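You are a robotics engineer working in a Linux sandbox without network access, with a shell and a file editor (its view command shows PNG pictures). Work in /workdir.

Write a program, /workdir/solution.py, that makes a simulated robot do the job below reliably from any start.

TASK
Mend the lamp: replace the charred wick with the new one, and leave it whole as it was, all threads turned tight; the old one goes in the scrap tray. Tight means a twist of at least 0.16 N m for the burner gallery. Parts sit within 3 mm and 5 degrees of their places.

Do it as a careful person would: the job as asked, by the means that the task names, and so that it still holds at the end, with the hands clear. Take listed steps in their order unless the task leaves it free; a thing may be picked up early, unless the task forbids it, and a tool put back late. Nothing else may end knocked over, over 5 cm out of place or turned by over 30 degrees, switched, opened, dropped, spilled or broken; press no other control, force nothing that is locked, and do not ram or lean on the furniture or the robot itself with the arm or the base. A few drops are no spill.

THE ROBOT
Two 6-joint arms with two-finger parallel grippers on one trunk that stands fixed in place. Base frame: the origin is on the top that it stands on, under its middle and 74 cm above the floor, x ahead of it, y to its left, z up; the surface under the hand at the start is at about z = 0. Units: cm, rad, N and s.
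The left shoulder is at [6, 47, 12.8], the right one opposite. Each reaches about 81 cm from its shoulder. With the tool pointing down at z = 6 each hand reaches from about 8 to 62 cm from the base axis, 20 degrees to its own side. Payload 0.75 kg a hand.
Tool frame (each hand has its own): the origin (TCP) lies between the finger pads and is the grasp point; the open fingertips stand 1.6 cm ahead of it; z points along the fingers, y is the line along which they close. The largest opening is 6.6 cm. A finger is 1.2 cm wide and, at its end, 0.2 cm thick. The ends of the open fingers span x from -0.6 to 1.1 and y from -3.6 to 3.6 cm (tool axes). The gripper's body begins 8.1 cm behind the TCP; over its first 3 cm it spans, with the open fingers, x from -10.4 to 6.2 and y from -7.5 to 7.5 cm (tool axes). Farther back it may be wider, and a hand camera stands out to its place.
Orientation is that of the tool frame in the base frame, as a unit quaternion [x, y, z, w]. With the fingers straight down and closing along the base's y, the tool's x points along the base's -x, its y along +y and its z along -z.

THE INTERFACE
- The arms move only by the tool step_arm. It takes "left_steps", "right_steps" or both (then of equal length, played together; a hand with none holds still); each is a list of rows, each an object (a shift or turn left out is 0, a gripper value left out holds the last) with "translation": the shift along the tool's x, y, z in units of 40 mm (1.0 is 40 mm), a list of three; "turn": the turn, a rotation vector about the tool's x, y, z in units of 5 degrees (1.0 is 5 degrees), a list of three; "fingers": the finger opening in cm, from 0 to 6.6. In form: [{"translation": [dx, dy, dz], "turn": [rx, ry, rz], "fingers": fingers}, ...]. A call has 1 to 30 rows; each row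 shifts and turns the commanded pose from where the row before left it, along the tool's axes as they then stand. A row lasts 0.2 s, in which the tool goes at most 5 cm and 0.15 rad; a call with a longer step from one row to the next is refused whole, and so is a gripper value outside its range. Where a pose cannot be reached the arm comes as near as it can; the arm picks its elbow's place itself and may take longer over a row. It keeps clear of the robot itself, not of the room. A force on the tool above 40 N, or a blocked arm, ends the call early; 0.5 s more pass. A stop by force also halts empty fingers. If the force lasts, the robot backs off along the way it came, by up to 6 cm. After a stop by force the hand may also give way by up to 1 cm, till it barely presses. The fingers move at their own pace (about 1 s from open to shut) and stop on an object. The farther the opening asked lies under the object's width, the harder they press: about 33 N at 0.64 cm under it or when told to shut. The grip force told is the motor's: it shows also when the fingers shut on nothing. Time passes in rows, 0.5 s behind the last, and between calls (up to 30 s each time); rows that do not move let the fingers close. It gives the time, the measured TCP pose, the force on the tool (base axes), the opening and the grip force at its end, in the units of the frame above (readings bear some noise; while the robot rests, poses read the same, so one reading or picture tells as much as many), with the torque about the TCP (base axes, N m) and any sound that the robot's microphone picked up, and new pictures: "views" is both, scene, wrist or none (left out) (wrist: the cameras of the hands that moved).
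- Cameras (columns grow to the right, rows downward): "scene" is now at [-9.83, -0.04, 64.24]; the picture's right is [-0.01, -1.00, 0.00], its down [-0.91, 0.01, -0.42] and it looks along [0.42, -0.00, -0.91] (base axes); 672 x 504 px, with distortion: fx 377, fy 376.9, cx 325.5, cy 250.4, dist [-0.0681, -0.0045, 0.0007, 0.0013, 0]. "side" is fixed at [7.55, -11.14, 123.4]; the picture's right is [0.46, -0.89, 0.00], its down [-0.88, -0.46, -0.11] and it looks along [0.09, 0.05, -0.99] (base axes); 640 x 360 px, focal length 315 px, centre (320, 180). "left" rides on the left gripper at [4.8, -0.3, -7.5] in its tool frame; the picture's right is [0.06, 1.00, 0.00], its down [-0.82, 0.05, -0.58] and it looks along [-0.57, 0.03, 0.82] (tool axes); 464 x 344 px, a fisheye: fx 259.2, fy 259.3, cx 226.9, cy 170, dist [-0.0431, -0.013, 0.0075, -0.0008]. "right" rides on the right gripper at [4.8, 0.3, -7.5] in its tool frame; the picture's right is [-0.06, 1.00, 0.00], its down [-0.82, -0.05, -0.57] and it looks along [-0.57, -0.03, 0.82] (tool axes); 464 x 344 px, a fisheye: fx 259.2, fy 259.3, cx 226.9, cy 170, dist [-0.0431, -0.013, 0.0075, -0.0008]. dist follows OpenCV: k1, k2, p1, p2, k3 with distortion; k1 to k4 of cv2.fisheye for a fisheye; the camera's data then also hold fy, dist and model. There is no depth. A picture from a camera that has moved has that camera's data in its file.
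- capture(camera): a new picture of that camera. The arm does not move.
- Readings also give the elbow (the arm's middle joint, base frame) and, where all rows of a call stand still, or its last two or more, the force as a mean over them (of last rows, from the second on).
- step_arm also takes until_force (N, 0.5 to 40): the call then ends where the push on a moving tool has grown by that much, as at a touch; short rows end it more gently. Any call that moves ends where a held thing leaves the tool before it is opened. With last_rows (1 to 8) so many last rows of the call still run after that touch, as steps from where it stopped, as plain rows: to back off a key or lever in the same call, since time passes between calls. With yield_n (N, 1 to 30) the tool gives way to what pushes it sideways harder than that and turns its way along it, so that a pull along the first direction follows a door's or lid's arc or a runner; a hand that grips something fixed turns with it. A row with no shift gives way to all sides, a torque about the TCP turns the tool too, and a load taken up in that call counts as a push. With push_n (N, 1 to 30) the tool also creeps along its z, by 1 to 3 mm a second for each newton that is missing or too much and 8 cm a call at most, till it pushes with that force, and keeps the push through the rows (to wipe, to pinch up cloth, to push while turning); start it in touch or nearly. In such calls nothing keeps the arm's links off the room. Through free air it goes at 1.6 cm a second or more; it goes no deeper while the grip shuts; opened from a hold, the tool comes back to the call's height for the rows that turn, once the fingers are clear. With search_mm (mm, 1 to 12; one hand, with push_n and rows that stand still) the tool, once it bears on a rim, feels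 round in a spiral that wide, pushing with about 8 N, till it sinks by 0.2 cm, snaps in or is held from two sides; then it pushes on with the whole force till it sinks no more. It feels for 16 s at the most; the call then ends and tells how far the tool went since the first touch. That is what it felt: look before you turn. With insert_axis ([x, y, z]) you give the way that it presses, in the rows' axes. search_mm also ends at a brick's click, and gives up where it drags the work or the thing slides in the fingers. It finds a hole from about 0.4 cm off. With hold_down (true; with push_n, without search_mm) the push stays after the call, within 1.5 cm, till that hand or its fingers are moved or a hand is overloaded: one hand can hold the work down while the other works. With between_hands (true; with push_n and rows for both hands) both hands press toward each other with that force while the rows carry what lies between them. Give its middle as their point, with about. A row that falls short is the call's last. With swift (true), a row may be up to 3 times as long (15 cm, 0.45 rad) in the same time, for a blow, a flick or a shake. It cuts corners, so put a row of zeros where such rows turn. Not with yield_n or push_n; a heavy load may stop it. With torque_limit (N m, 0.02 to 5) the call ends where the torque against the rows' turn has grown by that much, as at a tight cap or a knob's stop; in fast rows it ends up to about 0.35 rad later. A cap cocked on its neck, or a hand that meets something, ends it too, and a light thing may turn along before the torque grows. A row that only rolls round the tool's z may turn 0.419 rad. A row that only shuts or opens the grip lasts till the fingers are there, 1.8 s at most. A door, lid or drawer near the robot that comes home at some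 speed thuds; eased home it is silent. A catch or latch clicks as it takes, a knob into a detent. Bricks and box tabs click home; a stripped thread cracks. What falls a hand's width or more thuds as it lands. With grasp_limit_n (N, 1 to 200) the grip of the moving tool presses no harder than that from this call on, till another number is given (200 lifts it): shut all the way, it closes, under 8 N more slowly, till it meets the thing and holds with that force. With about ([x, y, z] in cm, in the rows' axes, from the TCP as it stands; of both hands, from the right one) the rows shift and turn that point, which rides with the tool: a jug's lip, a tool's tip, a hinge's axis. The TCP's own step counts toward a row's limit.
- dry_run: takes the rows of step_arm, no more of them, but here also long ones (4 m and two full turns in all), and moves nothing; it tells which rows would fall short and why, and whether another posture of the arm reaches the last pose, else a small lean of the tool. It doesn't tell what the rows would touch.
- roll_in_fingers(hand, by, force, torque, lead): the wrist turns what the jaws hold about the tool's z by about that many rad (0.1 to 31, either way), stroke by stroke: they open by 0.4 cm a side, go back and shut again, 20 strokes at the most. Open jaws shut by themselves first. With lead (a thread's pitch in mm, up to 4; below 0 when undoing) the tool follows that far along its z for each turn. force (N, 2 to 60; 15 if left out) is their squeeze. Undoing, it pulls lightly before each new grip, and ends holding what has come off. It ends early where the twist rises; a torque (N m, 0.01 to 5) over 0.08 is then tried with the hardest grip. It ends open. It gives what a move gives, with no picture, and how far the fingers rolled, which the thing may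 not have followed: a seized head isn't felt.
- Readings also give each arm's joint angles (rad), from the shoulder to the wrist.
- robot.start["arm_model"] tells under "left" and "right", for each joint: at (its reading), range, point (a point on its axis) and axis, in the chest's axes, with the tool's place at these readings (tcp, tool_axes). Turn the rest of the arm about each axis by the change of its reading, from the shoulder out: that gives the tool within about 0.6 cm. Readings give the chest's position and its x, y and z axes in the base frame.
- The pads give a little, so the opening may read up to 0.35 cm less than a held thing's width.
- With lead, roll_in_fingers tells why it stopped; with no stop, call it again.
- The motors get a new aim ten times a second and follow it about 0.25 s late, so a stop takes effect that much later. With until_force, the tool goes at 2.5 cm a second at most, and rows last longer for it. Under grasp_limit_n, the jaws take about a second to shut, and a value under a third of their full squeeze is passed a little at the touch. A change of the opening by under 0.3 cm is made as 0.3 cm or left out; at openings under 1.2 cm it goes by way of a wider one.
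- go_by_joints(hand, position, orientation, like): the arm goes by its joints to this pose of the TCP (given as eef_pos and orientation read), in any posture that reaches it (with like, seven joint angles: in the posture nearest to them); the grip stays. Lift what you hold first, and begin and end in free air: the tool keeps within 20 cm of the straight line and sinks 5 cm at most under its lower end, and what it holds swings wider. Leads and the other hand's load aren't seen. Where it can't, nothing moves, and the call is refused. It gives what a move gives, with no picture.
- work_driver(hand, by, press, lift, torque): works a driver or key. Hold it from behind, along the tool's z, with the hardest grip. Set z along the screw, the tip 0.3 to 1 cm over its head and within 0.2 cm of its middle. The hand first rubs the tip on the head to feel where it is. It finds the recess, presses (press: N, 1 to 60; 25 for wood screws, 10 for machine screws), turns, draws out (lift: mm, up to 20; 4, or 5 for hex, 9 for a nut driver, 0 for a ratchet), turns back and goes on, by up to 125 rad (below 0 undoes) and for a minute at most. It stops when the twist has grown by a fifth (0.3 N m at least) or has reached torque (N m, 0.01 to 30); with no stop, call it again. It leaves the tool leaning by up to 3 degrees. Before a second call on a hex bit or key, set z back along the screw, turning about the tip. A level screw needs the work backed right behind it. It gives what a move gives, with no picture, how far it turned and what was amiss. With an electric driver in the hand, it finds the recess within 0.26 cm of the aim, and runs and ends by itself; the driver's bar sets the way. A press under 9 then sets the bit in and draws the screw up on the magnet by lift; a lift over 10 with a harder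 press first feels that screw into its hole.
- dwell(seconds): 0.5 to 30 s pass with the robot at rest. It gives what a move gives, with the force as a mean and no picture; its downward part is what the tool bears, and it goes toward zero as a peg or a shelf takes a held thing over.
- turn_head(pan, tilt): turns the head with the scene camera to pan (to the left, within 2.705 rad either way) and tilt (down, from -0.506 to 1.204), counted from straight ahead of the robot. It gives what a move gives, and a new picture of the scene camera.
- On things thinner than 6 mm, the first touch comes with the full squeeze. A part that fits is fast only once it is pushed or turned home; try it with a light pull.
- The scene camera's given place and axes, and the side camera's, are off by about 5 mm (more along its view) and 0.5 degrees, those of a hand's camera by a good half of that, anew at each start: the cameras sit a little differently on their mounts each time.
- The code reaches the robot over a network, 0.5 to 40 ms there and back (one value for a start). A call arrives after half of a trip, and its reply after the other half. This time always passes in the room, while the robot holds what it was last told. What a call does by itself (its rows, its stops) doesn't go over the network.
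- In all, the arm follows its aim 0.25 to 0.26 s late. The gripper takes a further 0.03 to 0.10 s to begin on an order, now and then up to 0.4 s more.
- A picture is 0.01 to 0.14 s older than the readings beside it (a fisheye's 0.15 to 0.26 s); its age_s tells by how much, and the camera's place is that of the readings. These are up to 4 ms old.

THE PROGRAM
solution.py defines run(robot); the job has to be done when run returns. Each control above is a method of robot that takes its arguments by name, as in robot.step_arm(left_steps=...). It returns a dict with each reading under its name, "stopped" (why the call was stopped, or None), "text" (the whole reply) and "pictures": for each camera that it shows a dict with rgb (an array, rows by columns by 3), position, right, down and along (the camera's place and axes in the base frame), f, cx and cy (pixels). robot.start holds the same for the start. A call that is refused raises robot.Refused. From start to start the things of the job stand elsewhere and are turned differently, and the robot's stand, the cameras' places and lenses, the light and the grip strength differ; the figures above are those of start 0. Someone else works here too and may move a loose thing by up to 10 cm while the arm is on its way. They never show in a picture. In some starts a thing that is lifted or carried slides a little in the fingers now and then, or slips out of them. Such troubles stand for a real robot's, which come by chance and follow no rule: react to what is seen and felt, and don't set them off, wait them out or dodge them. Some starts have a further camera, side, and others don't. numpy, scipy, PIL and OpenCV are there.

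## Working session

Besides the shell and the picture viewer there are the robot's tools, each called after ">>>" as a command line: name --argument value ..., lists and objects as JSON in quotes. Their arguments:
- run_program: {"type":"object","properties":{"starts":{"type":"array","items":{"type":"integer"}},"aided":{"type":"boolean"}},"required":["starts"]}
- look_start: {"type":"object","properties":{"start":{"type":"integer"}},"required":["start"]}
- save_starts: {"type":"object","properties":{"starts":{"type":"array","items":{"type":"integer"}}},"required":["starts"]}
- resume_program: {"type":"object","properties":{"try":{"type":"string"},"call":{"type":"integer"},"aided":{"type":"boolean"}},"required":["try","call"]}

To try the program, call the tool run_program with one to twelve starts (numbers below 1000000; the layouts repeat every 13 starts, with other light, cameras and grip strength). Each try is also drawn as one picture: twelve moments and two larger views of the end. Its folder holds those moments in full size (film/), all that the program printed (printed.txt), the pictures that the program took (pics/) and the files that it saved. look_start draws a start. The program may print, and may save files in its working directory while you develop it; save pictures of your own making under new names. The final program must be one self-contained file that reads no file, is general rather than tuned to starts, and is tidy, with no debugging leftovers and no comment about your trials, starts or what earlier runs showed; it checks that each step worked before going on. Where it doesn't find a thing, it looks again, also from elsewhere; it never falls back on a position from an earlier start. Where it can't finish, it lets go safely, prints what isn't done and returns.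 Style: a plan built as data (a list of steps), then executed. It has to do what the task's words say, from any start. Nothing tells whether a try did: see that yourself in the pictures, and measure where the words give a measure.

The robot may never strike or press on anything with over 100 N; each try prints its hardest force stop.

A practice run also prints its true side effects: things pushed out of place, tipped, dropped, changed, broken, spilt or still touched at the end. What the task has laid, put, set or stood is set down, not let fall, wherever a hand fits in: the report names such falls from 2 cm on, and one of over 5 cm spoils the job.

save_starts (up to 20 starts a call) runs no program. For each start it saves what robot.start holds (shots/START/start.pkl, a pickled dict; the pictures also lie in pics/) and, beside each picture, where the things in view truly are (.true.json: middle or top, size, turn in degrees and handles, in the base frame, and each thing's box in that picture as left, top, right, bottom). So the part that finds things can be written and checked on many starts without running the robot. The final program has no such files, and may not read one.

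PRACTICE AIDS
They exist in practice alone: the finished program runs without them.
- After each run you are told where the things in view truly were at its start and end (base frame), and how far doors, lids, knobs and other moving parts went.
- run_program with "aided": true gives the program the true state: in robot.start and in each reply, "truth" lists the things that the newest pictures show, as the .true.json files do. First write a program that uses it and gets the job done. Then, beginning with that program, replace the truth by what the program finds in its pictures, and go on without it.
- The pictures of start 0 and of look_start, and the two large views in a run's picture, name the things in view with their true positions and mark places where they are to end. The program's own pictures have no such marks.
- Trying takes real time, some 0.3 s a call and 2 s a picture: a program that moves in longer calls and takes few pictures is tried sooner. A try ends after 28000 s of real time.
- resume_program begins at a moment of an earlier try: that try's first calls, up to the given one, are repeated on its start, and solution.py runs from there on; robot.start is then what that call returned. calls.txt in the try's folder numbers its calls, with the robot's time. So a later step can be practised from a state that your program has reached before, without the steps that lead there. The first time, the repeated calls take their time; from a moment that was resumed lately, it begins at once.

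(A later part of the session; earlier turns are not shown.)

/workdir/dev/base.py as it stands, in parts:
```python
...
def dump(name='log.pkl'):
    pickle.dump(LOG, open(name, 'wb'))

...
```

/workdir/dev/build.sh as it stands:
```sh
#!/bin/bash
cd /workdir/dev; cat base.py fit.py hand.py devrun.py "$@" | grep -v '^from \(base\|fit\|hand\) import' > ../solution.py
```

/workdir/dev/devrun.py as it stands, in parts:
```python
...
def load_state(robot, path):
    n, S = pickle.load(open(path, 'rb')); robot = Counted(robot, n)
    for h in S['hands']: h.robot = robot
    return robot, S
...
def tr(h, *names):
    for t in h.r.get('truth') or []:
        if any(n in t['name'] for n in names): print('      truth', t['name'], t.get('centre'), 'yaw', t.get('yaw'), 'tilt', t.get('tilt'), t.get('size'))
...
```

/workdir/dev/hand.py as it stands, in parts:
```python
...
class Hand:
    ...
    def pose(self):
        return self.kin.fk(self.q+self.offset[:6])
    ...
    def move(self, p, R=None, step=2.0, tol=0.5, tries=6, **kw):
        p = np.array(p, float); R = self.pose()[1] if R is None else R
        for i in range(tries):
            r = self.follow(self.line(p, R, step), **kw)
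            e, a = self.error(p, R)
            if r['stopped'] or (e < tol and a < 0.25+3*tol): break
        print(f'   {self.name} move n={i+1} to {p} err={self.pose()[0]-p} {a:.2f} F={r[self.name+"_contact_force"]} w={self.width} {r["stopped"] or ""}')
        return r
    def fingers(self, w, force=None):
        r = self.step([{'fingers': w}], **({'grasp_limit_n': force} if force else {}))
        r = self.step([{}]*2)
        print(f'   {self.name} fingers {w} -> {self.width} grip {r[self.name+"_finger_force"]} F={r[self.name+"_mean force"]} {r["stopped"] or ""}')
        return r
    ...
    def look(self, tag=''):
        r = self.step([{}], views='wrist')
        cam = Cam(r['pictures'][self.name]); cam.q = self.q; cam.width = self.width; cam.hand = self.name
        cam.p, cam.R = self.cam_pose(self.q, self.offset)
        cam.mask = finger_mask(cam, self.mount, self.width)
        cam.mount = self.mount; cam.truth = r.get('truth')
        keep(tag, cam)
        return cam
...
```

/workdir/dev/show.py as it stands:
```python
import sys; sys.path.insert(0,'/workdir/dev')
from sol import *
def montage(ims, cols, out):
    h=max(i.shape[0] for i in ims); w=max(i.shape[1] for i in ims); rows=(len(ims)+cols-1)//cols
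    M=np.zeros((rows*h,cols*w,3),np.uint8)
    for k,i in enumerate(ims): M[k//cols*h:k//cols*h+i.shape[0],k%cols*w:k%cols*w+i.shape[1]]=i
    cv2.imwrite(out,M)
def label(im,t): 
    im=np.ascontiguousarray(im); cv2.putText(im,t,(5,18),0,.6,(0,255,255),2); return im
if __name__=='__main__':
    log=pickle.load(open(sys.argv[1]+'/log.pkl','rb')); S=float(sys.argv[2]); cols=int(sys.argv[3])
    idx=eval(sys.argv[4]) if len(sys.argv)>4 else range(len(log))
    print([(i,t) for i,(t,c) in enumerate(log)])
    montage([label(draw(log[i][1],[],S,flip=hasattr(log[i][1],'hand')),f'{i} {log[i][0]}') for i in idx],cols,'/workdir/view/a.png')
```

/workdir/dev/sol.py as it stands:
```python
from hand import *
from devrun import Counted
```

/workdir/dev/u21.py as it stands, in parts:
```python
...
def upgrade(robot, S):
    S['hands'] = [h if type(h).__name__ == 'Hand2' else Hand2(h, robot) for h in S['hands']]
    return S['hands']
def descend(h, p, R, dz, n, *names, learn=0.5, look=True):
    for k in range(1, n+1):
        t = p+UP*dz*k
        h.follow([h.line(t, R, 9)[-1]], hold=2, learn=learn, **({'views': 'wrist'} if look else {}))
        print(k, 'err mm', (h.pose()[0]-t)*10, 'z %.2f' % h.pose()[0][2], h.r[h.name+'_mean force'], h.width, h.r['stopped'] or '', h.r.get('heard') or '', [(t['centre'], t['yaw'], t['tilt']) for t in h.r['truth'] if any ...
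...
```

>>> resume_program --try "026_start0" --call 794 --aided true

```text
start 0: the program ran to its end; ended at 1209 s after 80 calls; force stops 0; side effects: ol font is still touched; ol spreader is still touched; picture: runs/029_start0/film.png
truly, at the start (base frame, cm): lamp base middle [17.8, -1.2, 7.0], turned -109.0 degrees; new wick middle [1.2, -15.1, 1.8], turned -102.0 degrees; lamp chimney middle [17.8, -1.2, 17.9], turned -109.0 degrees; lamp shade middle [17.8, -1.2, 17.3], turned -109.0 degrees; flame spreader middle [17.8, -1.2, 13.9], turned -109.0 degrees; scrap top [10.9, -23.5, 0.4], turned -89.0 degrees; leaflet middle [38.3, -39.1, 13.3], turned -102.0 degrees; scrap tray middle [10.9, -23.5, 1.1], turned -89.0 degrees
truly, at the end (base frame, cm): lamp base middle [17.4, -2.8, 7.0], turned -119.0 degrees; new wick middle [17.4, -2.9, 12.2], turned -125.0 degrees; lamp chimney middle [32.0, 15.7, 6.8], turned -85.0 degrees; lamp shade middle [32.1, 31.9, 4.1], turned -63.0 degrees; burner gallery middle [17.4, -2.8, 11.2], turned 171.0 degrees; flame spreader middle [17.4, -2.7, 14.0], turned -91.0 degrees; charred wick middle [11.4, -23.7, 2.2], turned -85.0 degrees; scrap top [11.0, -23.3, 0.4], turned -89.0 degrees; wooden holder middle [14.5, 20.0, 0.8], turned -121.0 degrees; scrap tray middle [11.0, -23.3, 1.1], turned -89.0 degrees; leaflet middle [38.3, -39.1, 13.3], turned -102.0 degrees
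0 F=[-2.2, -10.3, -4.3] w=3.4 
servo [ 0.1  0.4 -1.5]
   right move n=2 to [17.44 -2.29 18.28] err=[-0.02  0.   -0.01] 0.25 F=[-0.1, 2.5, -3.7] w=3.4 
servo [0. 0. 0.]
== state over at call 850
1 err mm [0.5  0.6  0.73] z 18.16 [1.12, 6.99, 2.8] 3.4   [([17.5, -2.8, 16.1], -92.0, 2)]
2 err mm [ 0.32  1.11 -0.1 ] z 17.88 [-0.67, 1.2, 3.2] 3.4   [([17.4, -2.7, 15.8], -92.0, 2)]
3 err mm [-0.04  0.59  1.24] z 17.81 [2.17, 10.6, 2.16] 3.4   [([17.4, -2.8, 15.8], -92.0, 2)]
4 err mm [ 1.99 -0.12  1.11] z 17.60 [1.87, 5.23, 2.01] 3.4   [([17.6, -2.8, 15.6], -92.0, 2)]
5 err mm [ 0.61  0.64 -0.59] z 17.23 [0.59, -0.39, 3.01] 3.4   [([17.5, -2.8, 15.2], -92.0, 2)]
6 err mm [-0.25  0.33  0.58] z 17.15 [3.63, 11.65, 1.21] 3.4   [([17.4, -2.8, 15.1], -92.0, 2)]
7 err mm [-0.07  0.42 -0.53] z 16.83 [0.2, 2.58, 4.06] 3.4   [([17.4, -2.8, 14.8], -92.0, 2)]
8 err mm [-0.32  0.39 -0.04] z 16.68 [0.56, 0.7, 2.52] 3.4   [([17.4, -2.8, 14.6], -92.0, 2)]
9 err mm [-0.42  0.32  1.67] z 16.65 [0.02, 3.73, 2.34] 3.4   [([17.4, -2.8, 14.6], -92.0, 2)]
10 err mm [-0.08  0.52 -0.48] z 16.24 [0.34, 1.72, 3.61] 3.4   [([17.4, -2.8, 14.2], -92.0, 2)]
== state in at call 860
1 err mm [-0.12  0.22  0.45] z 16.23 [1.63, 12.53, 0.38] 3.4   [([17.4, -2.8, 14.2], -92.0, 2)]
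2 err mm [-0.18  0.19  0.9 ] z 16.18 [0.1, 5.17, 3.72] 3.4   [([17.4, -2.8, 14.1], -92.0, 2)]
3 err mm [-0.07  0.18  0.73] z 16.06 [0.1, 2.73, 5.25] 3.4   [([17.4, -2.8, 14.0], -92.0, 2)]
4 err mm [-0.36  0.06  1.63] z 16.05 [-0.68, -3.24, 1.53] 3.4   [([17.4, -2.8, 14.0], -92.0, 2)]
5 err mm [-0.01  0.98  2.49] z 16.04 [-0.12, 3.27, 8.43] 3.4   [([17.4, -2.7, 14.0], -92.0, 2)]
6 err mm [-0.01  0.98  3.39] z 16.03 [0.55, 3.96, 10.56] 3.4   [([17.4, -2.7, 14.0], -92.0, 2)]
7 err mm [0.02 1.   4.36] z 16.02 [0.61, 3.73, 11.43] 3.4   [([17.4, -2.7, 14.0], -92.0, 2)]
8 err mm [-0.05  0.92  5.33] z 16.02 [0.19, 1.97, 9.78] 3.4   [([17.4, -2.7, 14.0], -92.0, 1)]
9 err mm [-0.05  1.02  6.33] z 16.02 [0.89, 1.42, 10.33] 3.4   [([17.4, -2.7, 14.0], -92.0, 1)]
10 err mm [0.05 1.02 7.33] z 16.02 [0.21, -0.8, 10.67] 3.4   [([17.4, -2.7, 14.0], -92.0, 1)]
11 err mm [0.05 1.02 8.33] z 16.02 [-0.57, -3.77, 10.77] 3.4   [([17.4, -2.7, 14.0], -92.0, 1)]
12 err mm [0.18 1.03 9.21] z 16.01 [0.09, 0.04, 14.15] 3.4   [([17.4, -2.7, 14.0], -92.0, 1)]
13 err mm [ 0.18  1.03 10.21] z 16.01 [0.33, 0.48, 13.61] 3.4   [([17.4, -2.7, 14.0], -92.0, 1)]
14 err mm [ 0.36  1.11 10.94] z 15.98 [0.65, -0.06, 15.79] 3.4   [([17.4, -2.7, 14.0], -91.0, 1)]
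```

```bash
cd /workdir; cat runs/029_start0/printed.txt | cut -c1-190 | head -30; python3 dev/show.py runs/029_start0 1.2 3
```

```text
   right fingers 6.6 -> 6.6 grip 0.2 F=[0.3, 0.2, -0.58] 
   right move n=1 to [17.3  -2.72 17.  ] err=[-0.   -0.08 -0.33] 0.60 F=[1.4, -0.6, -5.3] w=6.6 
   right move n=1 to [17.3  -2.72 17.  ] err=[0.15 0.19 0.15] 0.52 F=[2.2, 8.4, -0.5] w=6.6 
   right move n=2 to [35.95 -2.73 17.78] err=[-0.02  0.02 -0.19] 0.50 F=[4.0, 4.4, -2.7] w=6.6 
   right move n=6 to [35.95 -2.73  7.78] err=[-0.13 -0.01 -0.04] 0.27 F=[-1.8, -3.0, -3.3] w=6.6 
   right move n=6 to [35.95 -2.73  3.58] err=[0.12 0.1  0.16] 0.57 F=[7.7, 11.6, -2.3] w=6.6 
   right fingers 0 -> 3.4 grip 18.5 F=[1.7, 3.33, 0.06] 
      truth flame spreader [35.7, -2.8, 1.7] yaw -111.0 tilt 2 [3.6, 3.6, 3.3]
   right move n=1 to [35.95 -2.73 18.78] err=[-0.15  0.07 -0.13] 0.59 F=[-1.5, -0.6, -6.4] w=3.4 
   right move n=5 to [17.32 -2.63 19.78] err=[ 0.01 -0.08 -0.02] 0.30 F=[-2.2, -10.3, -4.3] w=3.4 
servo [ 0.1  0.4 -1.5]
   right move n=2 to [17.44 -2.29 18.28] err=[-0.02  0.   -0.01] 0.25 F=[-0.1, 2.5, -3.7] w=3.4 
servo [0. 0. 0.]
== state over at call 850
1 err mm [0.5  0.6  0.73] z 18.16 [1.12, 6.99, 2.8] 3.4   [([17.5, -2.8, 16.1], -92.0, 2)]
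2 err mm [ 0.32  1.11 -0.1 ] z 17.88 [-0.67, 1.2, 3.2] 3.4   [([17.4, -2.7, 15.8], -92.0, 2)]
3 err mm [-0.04  0.59  1.24] z 17.81 [2.17, 10.6, 2.16] 3.4   [([17.4, -2.8, 15.8], -92.0, 2)]
4 err mm [ 1.99 -0.12  1.11] z 17.60 [1.87, 5.23, 2.01] 3.4   [([17.6, -2.8, 15.6], -92.0, 2)]
5 err mm [ 0.61  0.64 -0.59] z 17.23 [0.59, -0.39, 3.01] 3.4   [([17.5, -2.8, 15.2], -92.0, 2)]
6 err mm [-0.25  0.33  0.58] z 17.15 [3.63, 11.65, 1.21] 3.4   [([17.4, -2.8, 15.1], -92.0, 2)]
7 err mm [-0.07  0.42 -0.53] z 16.83 [0.2, 2.58, 4.06] 3.4   [([17.4, -2.8, 14.8], -92.0, 2)]
8 err mm [-0.32  0.39 -0.04] z 16.68 [0.56, 0.7, 2.52] 3.4   [([17.4, -2.8, 14.6], -92.0, 2)]
9 err mm [-0.42  0.32  1.67] z 16.65 [0.02, 3.73, 2.34] 3.4   [([17.4, -2.8, 14.6], -92.0, 2)]
10 err mm [-0.08  0.52 -0.48] z 16.24 [0.34, 1.72, 3.61] 3.4   [([17.4, -2.8, 14.2], -92.0, 2)]
== state in at call 860
1 err mm [-0.12  0.22  0.45] z 16.23 [1.63, 12.53, 0.38] 3.4   [([17.4, -2.8, 14.2], -92.0, 2)]
2 err mm [-0.18  0.19  0.9 ] z 16.18 [0.1, 5.17, 3.72] 3.4   [([17.4, -2.8, 14.1], -92.0, 2)]
3 err mm [-0.07  0.18  0.73] z 16.06 [0.1, 2.73, 5.25] 3.4   [([17.4, -2.8, 14.0], -92.0, 2)]
4 err mm [-0.36  0.06  1.63] z 16.05 [-0.68, -3.24, 1.53] 3.4   [([17.4, -2.8, 14.0], -92.0, 2)]
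5 err mm [-0.01  0.98  2.49] z 16.04 [-0.12, 3.27, 8.43] 3.4   [([17.4, -2.7, 14.0], -92.0, 2)]
[(0, 'done'), (1, 'spreader'), (2, 'at'), (3, 'shut'), (4, 'held'), (5, 'servo'), (6, 'servo')]
```

View /workdir/view/a.png

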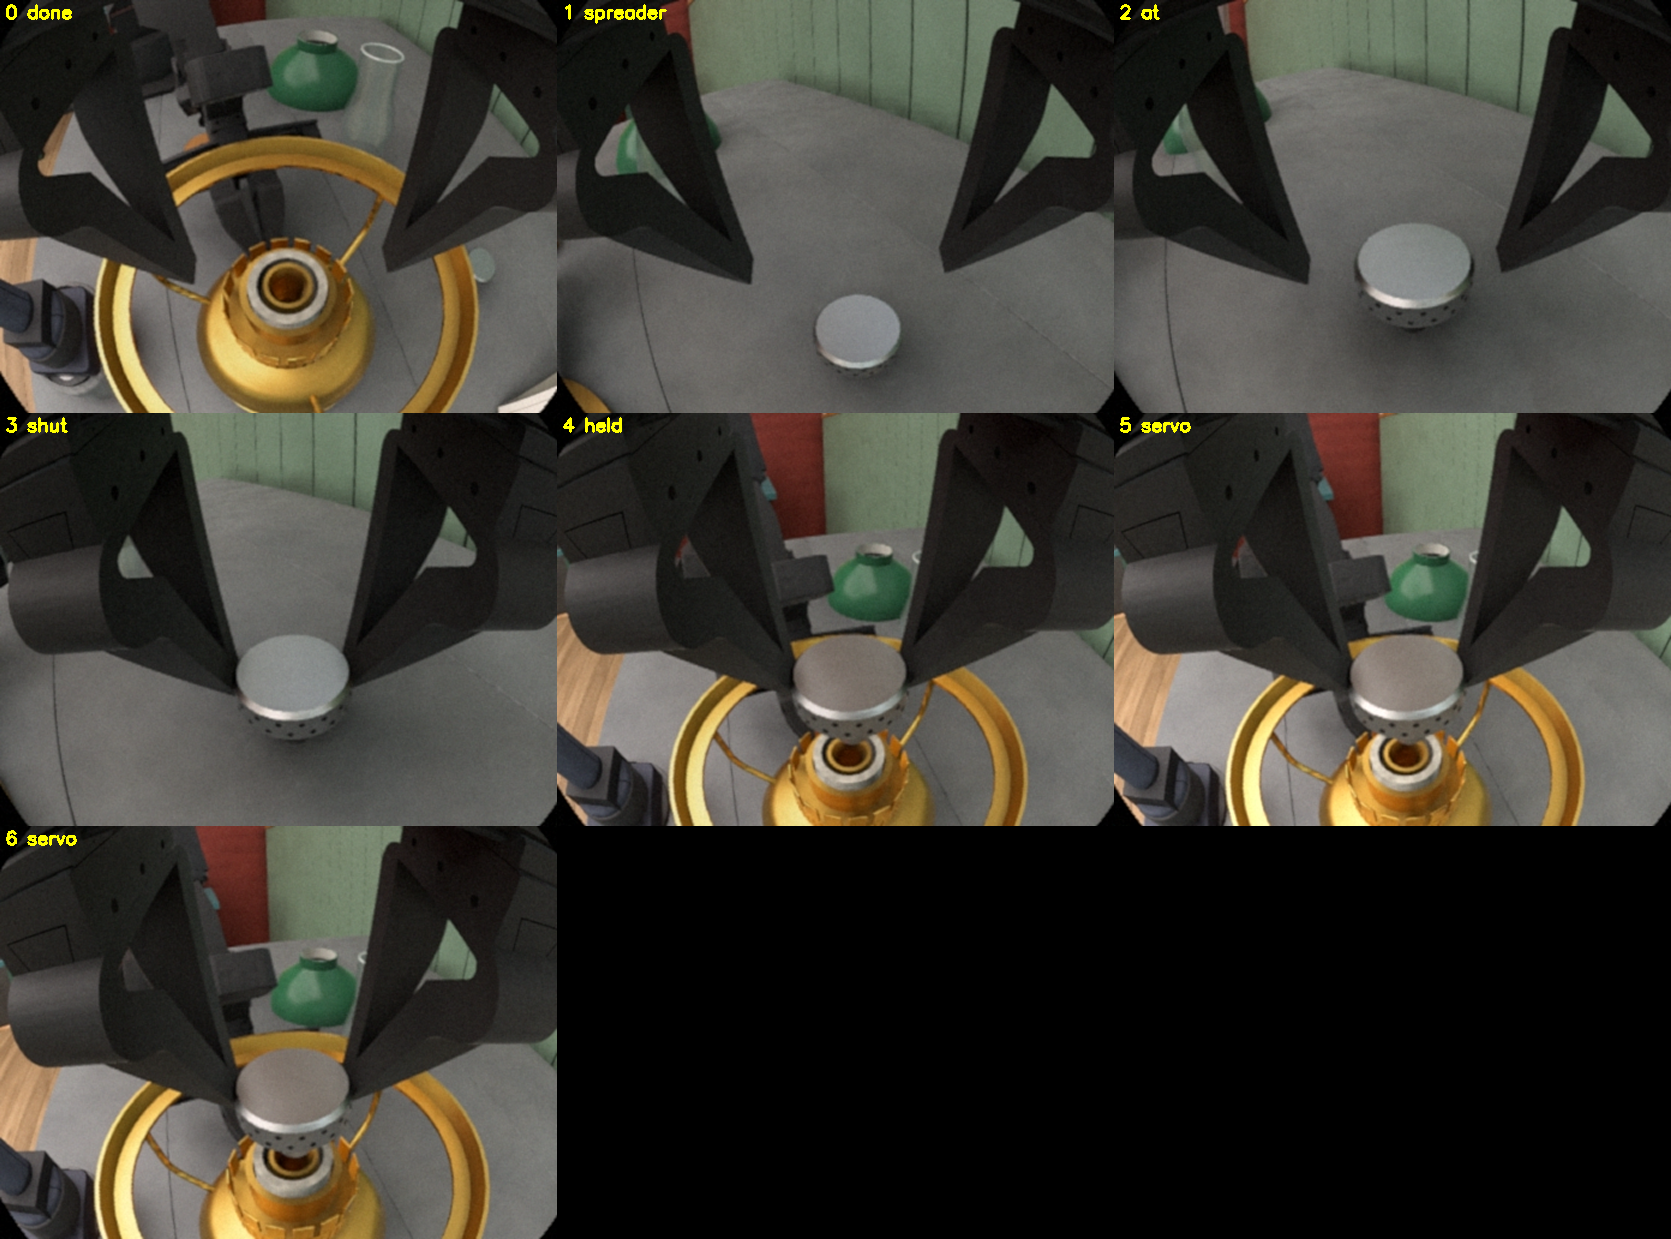

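```bash
cd /workdir; cat > dev/e25.py <<'EOF'
def run(robot):
    robot, S = load_state(robot, '/workdir/runs/029_start0/state_in.pkl')
    L, Rt = upgrade(robot, S); p = np.array([17.3, -2.72, 0])
    try:
        h = Rt; p0, R = h.pose(); h.fingers(0, 200)
        descend(h, p0, R, -.2, 14, 'spreader', learn=0)
        print(h.r['text'], list(h.r))
        h.move(p0, R, tries=1); h.look('x'); tr(h, 'spreader')
        descend(h, p0, R, .1, 5, 'spreader', 'base', learn=0)
    finally:
        dump()
EOF
dev/build.sh u14.py u21.py e25.py
```

```text
(no output)
```

>>> resume_program --try "029_start0" --call 860 --aided true

```text
start 0: the program ran to its end; ended at 1218 s after 23 calls; force stops 0; side effects: ol spreader is still touched; picture: runs/030_start0/film.png
truly, at the start (base frame, cm): lamp base middle [17.8, -1.2, 7.0], turned -109.0 degrees; new wick middle [1.2, -15.1, 1.8], turned -102.0 degrees; lamp chimney middle [17.8, -1.2, 17.9], turned -109.0 degrees; lamp shade middle [17.8, -1.2, 17.3], turned -109.0 degrees; flame spreader middle [17.8, -1.2, 13.9], turned -109.0 degrees; scrap top [10.9, -23.5, 0.4], turned -89.0 degrees; leaflet middle [38.3, -39.1, 13.3], turned -102.0 degrees; scrap tray middle [10.9, -23.5, 1.1], turned -89.0 degrees
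truly, at the end (base frame, cm): lamp base middle [17.4, -2.9, 7.0], turned -119.0 degrees; new wick middle [17.3, -3.0, 12.2], turned -125.0 degrees; lamp chimney middle [32.0, 15.7, 6.8], turned -85.0 degrees; lamp shade middle [32.1, 31.9, 4.1], turned -63.0 degrees; burner gallery middle [17.4, -2.9, 11.3], turned 171.0 degrees; flame spreader middle [17.3, -3.0, 13.9], turned -92.0 degrees; charred wick middle [11.4, -23.7, 2.2], turned -85.0 degrees; scrap top [11.0, -23.3, 0.4], turned -89.0 degrees; wooden holder middle [14.5, 20.0, 0.8], turned -121.0 degrees; scrap tray middle [11.0, -23.3, 1.1], turned -89.0 degrees; leaflet middle [38.3, -39.1, 13.3], turned -102.0 degrees
24] z 15.86 [-1.56, -7.91, 26.65] 3.38   [([17.4, -2.7, 13.9], -91.0, 0)]
13 err mm [ 0.8   0.46 22.19] z 15.86 [-2.38, -7.76, 28.07] 3.38   [([17.4, -2.7, 13.9], -91.0, 0)]
14 err mm [ 0.91  0.78 24.09] z 15.85 [-2.29, -8.43, 29.98] 3.38   [([17.4, -2.7, 13.9], -91.0, 0)]
t: 1211.0
left_eef_pos: [18.38, 4.22, 2.4]
left_orientation: [0.591, 0.63, -0.321, 0.388]
left_contact_force: [-0.2, 2.5, 6.1]
left_mean force: [-0.56, 2.58, 5.88]
left_torque: [0.01, 0.02, -0.01]
left_gripper_width: 0.0
left_finger_force: 0.0
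left_joint angles: [1.192, 0.314, 0.0, 2.396, -0.37, -0.644, 0.112]
left_elbow: [11.51, 33.12, 39.5]
right_eef_pos: [16.64, -0.89, 16.11]
right_orientation: [-0.619, 0.751, 0.124, 0.193]
right_contact_force: [-2.4, -8.2, 29.2]
right_mean force: [-2.29, -8.43, 29.98]
right_torque: [-0.83, 0.14, 0.01]
right_gripper_width: 3.38
right_finger_force: 31.8
right_joint angles: [1.363, 0.12, 0.0, 1.716, -0.059, 0.846, 0.014]
right_elbow: [8.0, -37.7, 41.9]
right joints allow a turn about the tool's z of: [2.967, -2.967]
chest position: [0.01, -0.02, 12.8]
chest axes: [[1.0, 0.0, 0.0002], [0.0, 1.0, 0.0], [-0.0002, 0.0, 1.0]]
head pan, tilt: [-0.007, 1.141] ['stopped', 'text', 't', 'left_eef_pos', 'left_orientation', 'left_contact_force', 'left_mean force', 'left_torque', 'left_gripper_width', 'left_finger_force', 'left_joint angles', 'left_elbow', 'right_eef_pos', 'right_orientation', 'right_contact_force', 'right_mean force', 'right_torque', 'right_gripper_width', 'right_finger_force', 'right_joint angles', 'right_elbow', "right joints allow a turn about the tool's z of", 'chest position', 'chest axes', 'head pan, tilt', 'truth', 'pictures']
   right move n=1 to [17.42 -2.24 16.24] err=[ 0.08  0.07 -0.41] 0.22 F=[-1.8, -3.8, -11.1] w=3.38 
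      truth flame spreader [17.4, -2.7, 13.9] yaw -91.0 tilt 0 [3.6, 3.6, 3.3]
1 err mm [ 0.72  0.36 -5.03] z 15.84 [3.44, 9.95, -12.66] 3.38   [([17.4, -2.8, 7.0], -119.0, 0), ([17.4, -2.8, 13.9], -92.0, 0)]
2 err mm [ 0.62  0.14 -6.02] z 15.84 [1.88, 10.15, -14.22] 3.38   [([17.4, -2.8, 7.0], -119.0, 0), ([17.4, -2.8, 13.9], -92.0, 0)]
3 err mm [ 0.62 -0.06 -7.03] z 15.84 [1.73, 8.46, -15.05] 3.38   [([17.4, -2.8, 7.0], -119.0, 0), ([17.4, -2.9, 13.9], -92.0, 0)]
4 err mm [ 0.06 -0.91 -7.91] z 15.85 [0.74, 7.79, -15.58] 3.38   [([17.4, -2.9, 7.0], -119.0, 0), ([17.4, -2.9, 13.9], -91.0, 0)]
5 err mm [-0.12 -1.35 -8.82] z 15.86 [2.51, 5.62, -16.39] 3.38   [([17.4, -2.9, 7.0], -119.0, 0), ([17.3, -3.0, 13.9], -92.0, 0)]
```

```bash
cd /workdir; cat runs/030_start0/printed.txt | cut -c1-190 | head -24
```

```text
   right fingers 0 -> 3.38 grip 31.6 F=[-0.12, 0.66, 2.41] 
1 err mm [0.34 0.58 0.22] z 16.06 [-2.84, -11.51, -2.46] 3.38   [([17.4, -2.7, 14.0], -92.0, 2)]
2 err mm [0.1  0.33 2.33] z 16.07 [2.44, 9.77, 3.21] 3.38   [([17.4, -2.7, 14.0], -92.0, 2)]
3 err mm [0.18 0.46 3.87] z 16.03 [0.47, 2.79, 11.27] 3.38   [([17.4, -2.7, 14.0], -92.0, 2)]
4 err mm [0.24 0.37 5.8 ] z 16.02 [0.42, 0.92, 12.99] 3.38   [([17.4, -2.7, 14.0], -92.0, 2)]
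5 err mm [0.1  0.4  7.74] z 16.01 [0.29, 0.18, 13.99] 3.38   [([17.4, -2.7, 14.0], -92.0, 2)]
6 err mm [0.04 0.64 9.64] z 16.00 [0.08, -0.99, 15.38] 3.38   [([17.4, -2.7, 14.0], -92.0, 2)]
7 err mm [ 0.2   0.5  11.65] z 16.00 [-1.13, -1.48, 17.0] 3.38   [([17.4, -2.7, 14.0], -92.0, 2)]
8 err mm [ 0.25  0.61 13.51] z 15.99 [-0.47, -3.79, 18.64] 3.38   [([17.4, -2.7, 13.9], -92.0, 2)]
   [871] step_arm {'views': 'wrist'} | t: 1205.2 / heard: snap
9 err mm [ 0.6   0.3  14.27] z 15.87 [-0.68, -5.92, 19.44] 3.38  snap [([17.4, -2.7, 13.9], -92.0, 0)]
10 err mm [ 0.58  0.22 16.38] z 15.88 [-1.69, -7.47, 19.98] 3.38   [([17.4, -2.7, 13.9], -92.0, 0)]
11 err mm [ 0.61  0.31 18.27] z 15.87 [-0.15, -5.66, 23.41] 3.38   [([17.4, -2.7, 13.9], -92.0, 0)]
12 err mm [ 0.64  0.33 20.24] z 15.86 [-1.56, -7.91, 26.65] 3.38   [([17.4, -2.7, 13.9], -91.0, 0)]
13 err mm [ 0.8   0.46 22.19] z 15.86 [-2.38, -7.76, 28.07] 3.38   [([17.4, -2.7, 13.9], -91.0, 0)]
14 err mm [ 0.91  0.78 24.09] z 15.85 [-2.29, -8.43, 29.98] 3.38   [([17.4, -2.7, 13.9], -91.0, 0)]
t: 1211.0
left_eef_pos: [18.38, 4.22, 2.4]
left_orientation: [0.591, 0.63, -0.321, 0.388]
left_contact_force: [-0.2, 2.5, 6.1]
left_mean force: [-0.56, 2.58, 5.88]
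left_torque: [0.01, 0.02, -0.01]
left_gripper_width: 0.0
left_finger_force: 0.0
```

```bash
cd /workdir; cat > /tmp/v.py <<'EOF'
import sys; sys.path.insert(0,'/workdir/dev')
from show import *
ims=[]
for s in range(13):
    st=pickle.load(open(f'shots/{s}/start.pkl','rb')); im=st['pictures']['scene']['rgb'][...,::-1]
    ims.append(label(cv2.resize(im,None,fx=480/im.shape[1],fy=480/im.shape[1],interpolation=cv2.INTER_AREA),f"{s} {im.shape[1]} f{st['pictures']['scene']['f']}"))
montage(ims,4,'view/a.png')
EOF
python3 /tmp/v.py
```

```text
(no output)
```

View /workdir/view/a.png

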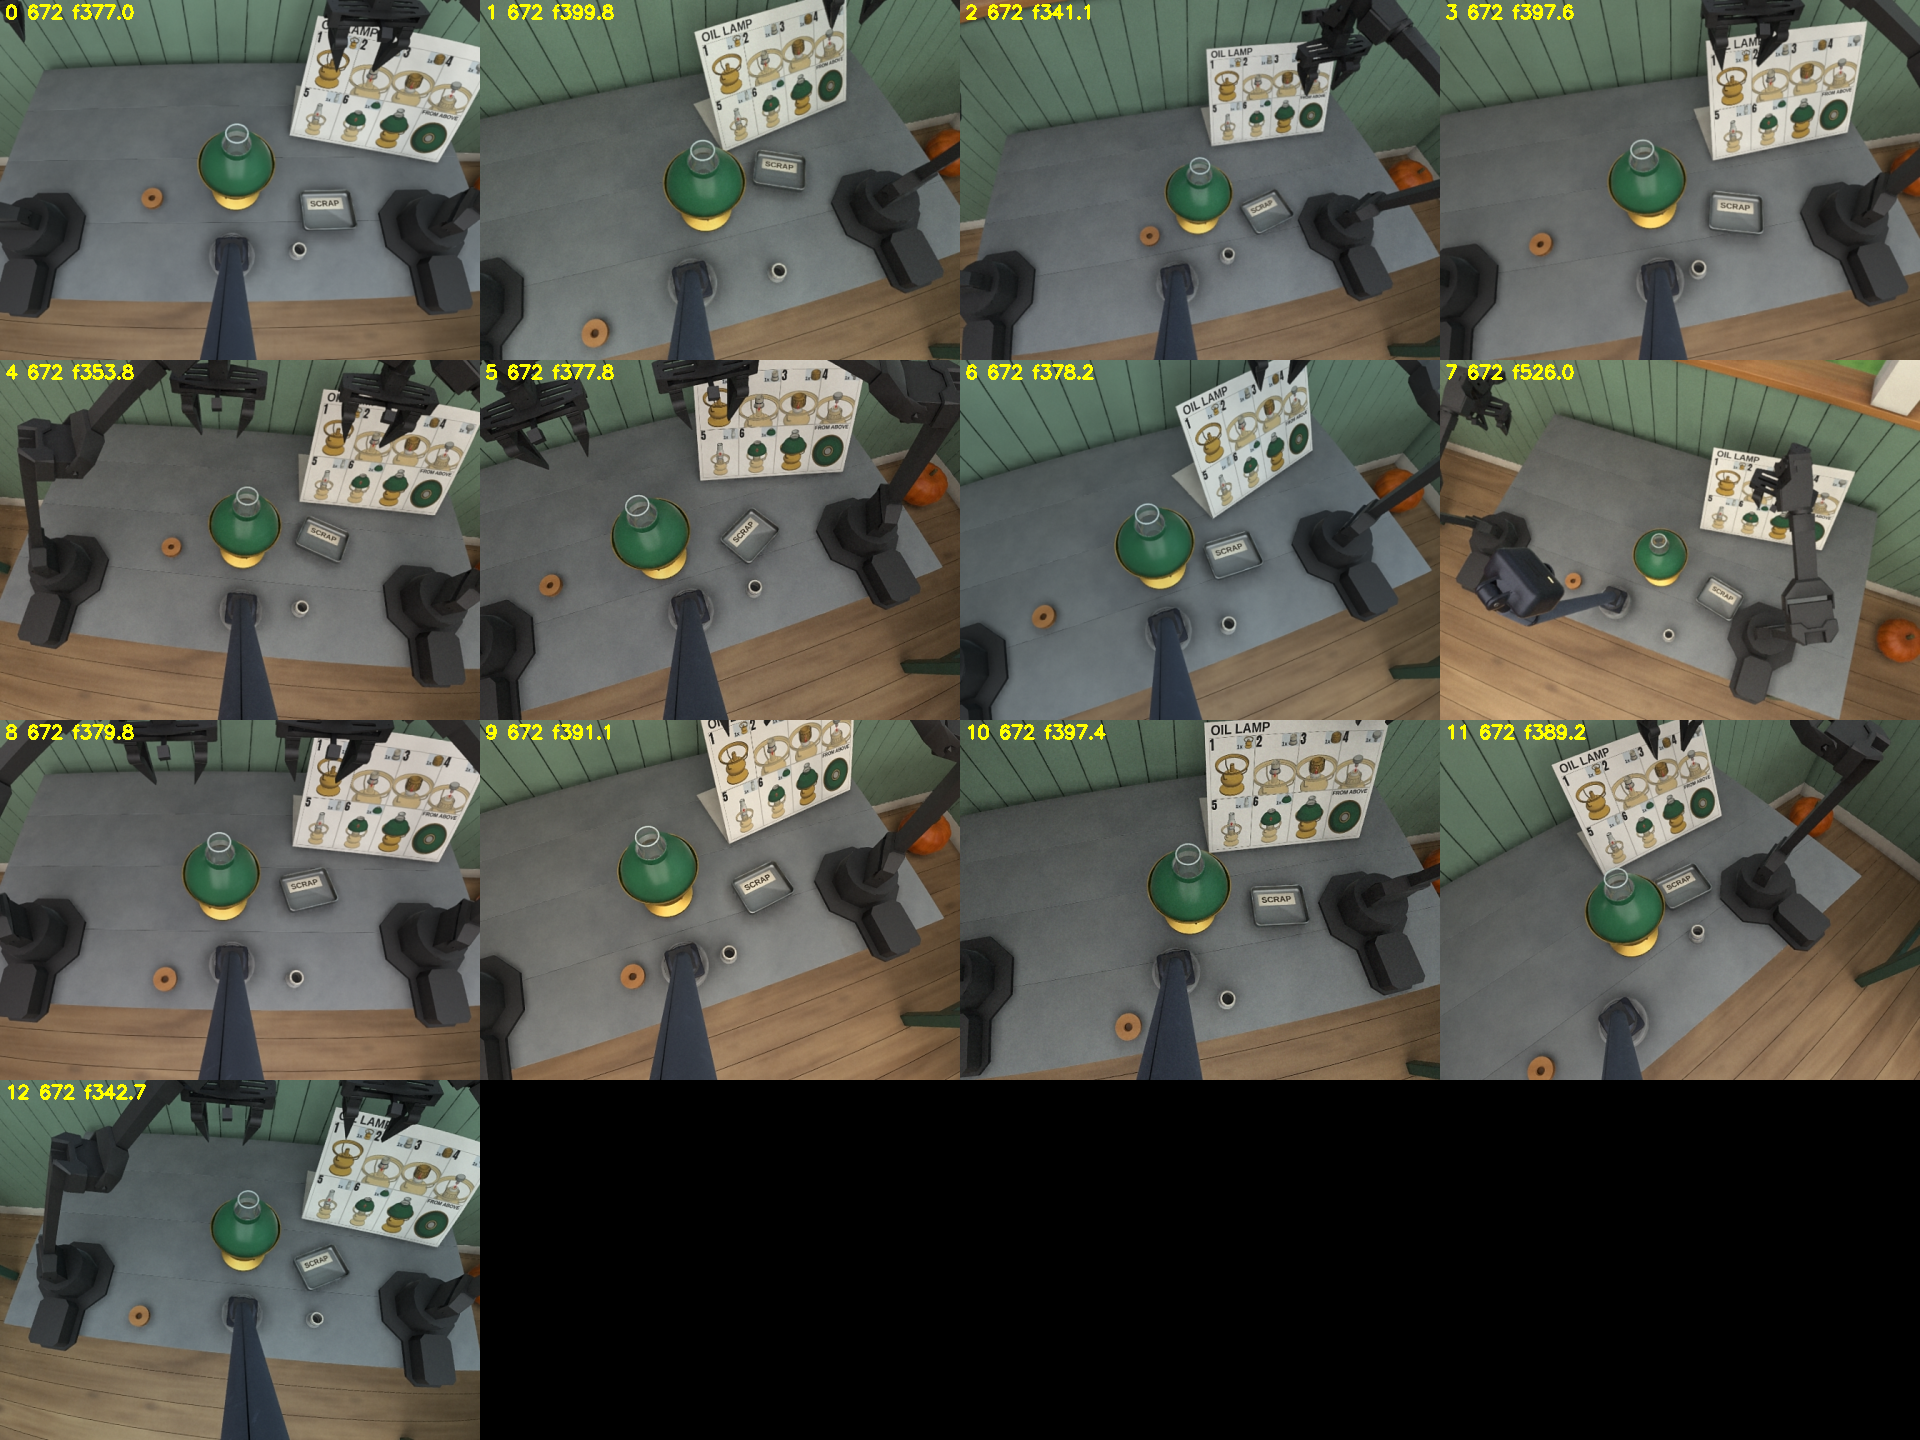

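>>> save_starts --starts '[13,14,15,16,17,18,19,20,21,22,23,24,25,26,27,28,29,30,31,32]'

```text
shots/13: start.pkl, pics/000_scene.true.json, pics/000_right.true.json, pics/000_left.true.json, pics/000_side.true.json
shots/14: start.pkl, pics/000_scene.true.json, pics/000_right.true.json, pics/000_left.true.json, pics/000_side.true.json
shots/15: start.pkl, pics/000_scene.true.json, pics/000_right.true.json, pics/000_left.true.json, pics/000_side.true.json
shots/16: start.pkl, pics/000_scene.true.json, pics/000_right.true.json, pics/000_left.true.json, pics/000_side.true.json
shots/17: start.pkl, pics/000_scene.true.json, pics/000_right.true.json, pics/000_left.true.json, pics/000_side.true.json
shots/18: start.pkl, pics/000_scene.true.json, pics/000_right.true.json, pics/000_left.true.json, pics/000_side.true.json
shots/19: start.pkl, pics/000_scene.true.json, pics/000_right.true.json, pics/000_left.true.json, pics/000_side.true.json
shots/20: start.pkl, pics/000_scene.true.json, pics/000_right.true.json, pics/000_left.true.json, pics/000_side.true.json
shots/21: start.pkl, pics/000_scene.true.json, pics/000_right.true.json, pics/000_left.true.json, pics/000_side.true.json
shots/22: start.pkl, pics/000_scene.true.json, pics/000_right.true.json, pics/000_left.true.json, pics/000_side.true.json
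shots/23: start.pkl, pics/000_scene.true.json, pics/000_right.true.json, pics/000_left.true.json, pics/000_side.true.json
shots/24: start.pkl, pics/000_scene.true.json, pics/000_right.true.json, pics/000_left.true.json, pics/000_side.true.json
shots/25: start.pkl, pics/000_scene.true.json, pics/000_right.true.json, pics/000_left.true.json, pics/000_side.true.json
shots/26: start.pkl, pics/000_scene.true.json, pics/000_right.true.json, pics/000_left.true.json, pics/000_side.true.json
shots/27: start.pkl, pics/000_scene.true.json, pics/000_right.true.json, pics/000_left.true.json, pics/000_side.true.json
shots/28: start.pkl, pics/000_scene.true.json, pics/000_right.true.json, pics/000_left.true.json, pics/000_side.true.json
shots/29: start.pkl, pics/000_scene.true.json, pics/000_right.true.json, pics/000_left.true.json, pics/000_side.true.json
shots/30: start.pkl, pics/000_scene.true.json, pics/000_right.true.json, pics/000_left.true.json, pics/000_side.true.json
shots/31: start.pkl, pics/000_scene.true.json, pics/000_right.true.json, pics/000_left.true.json, pics/000_side.true.json
shots/32: start.pkl, pics/000_scene.true.json, pics/000_right.true.json, pics/000_left.true.json, pics/000_side.true.json
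```

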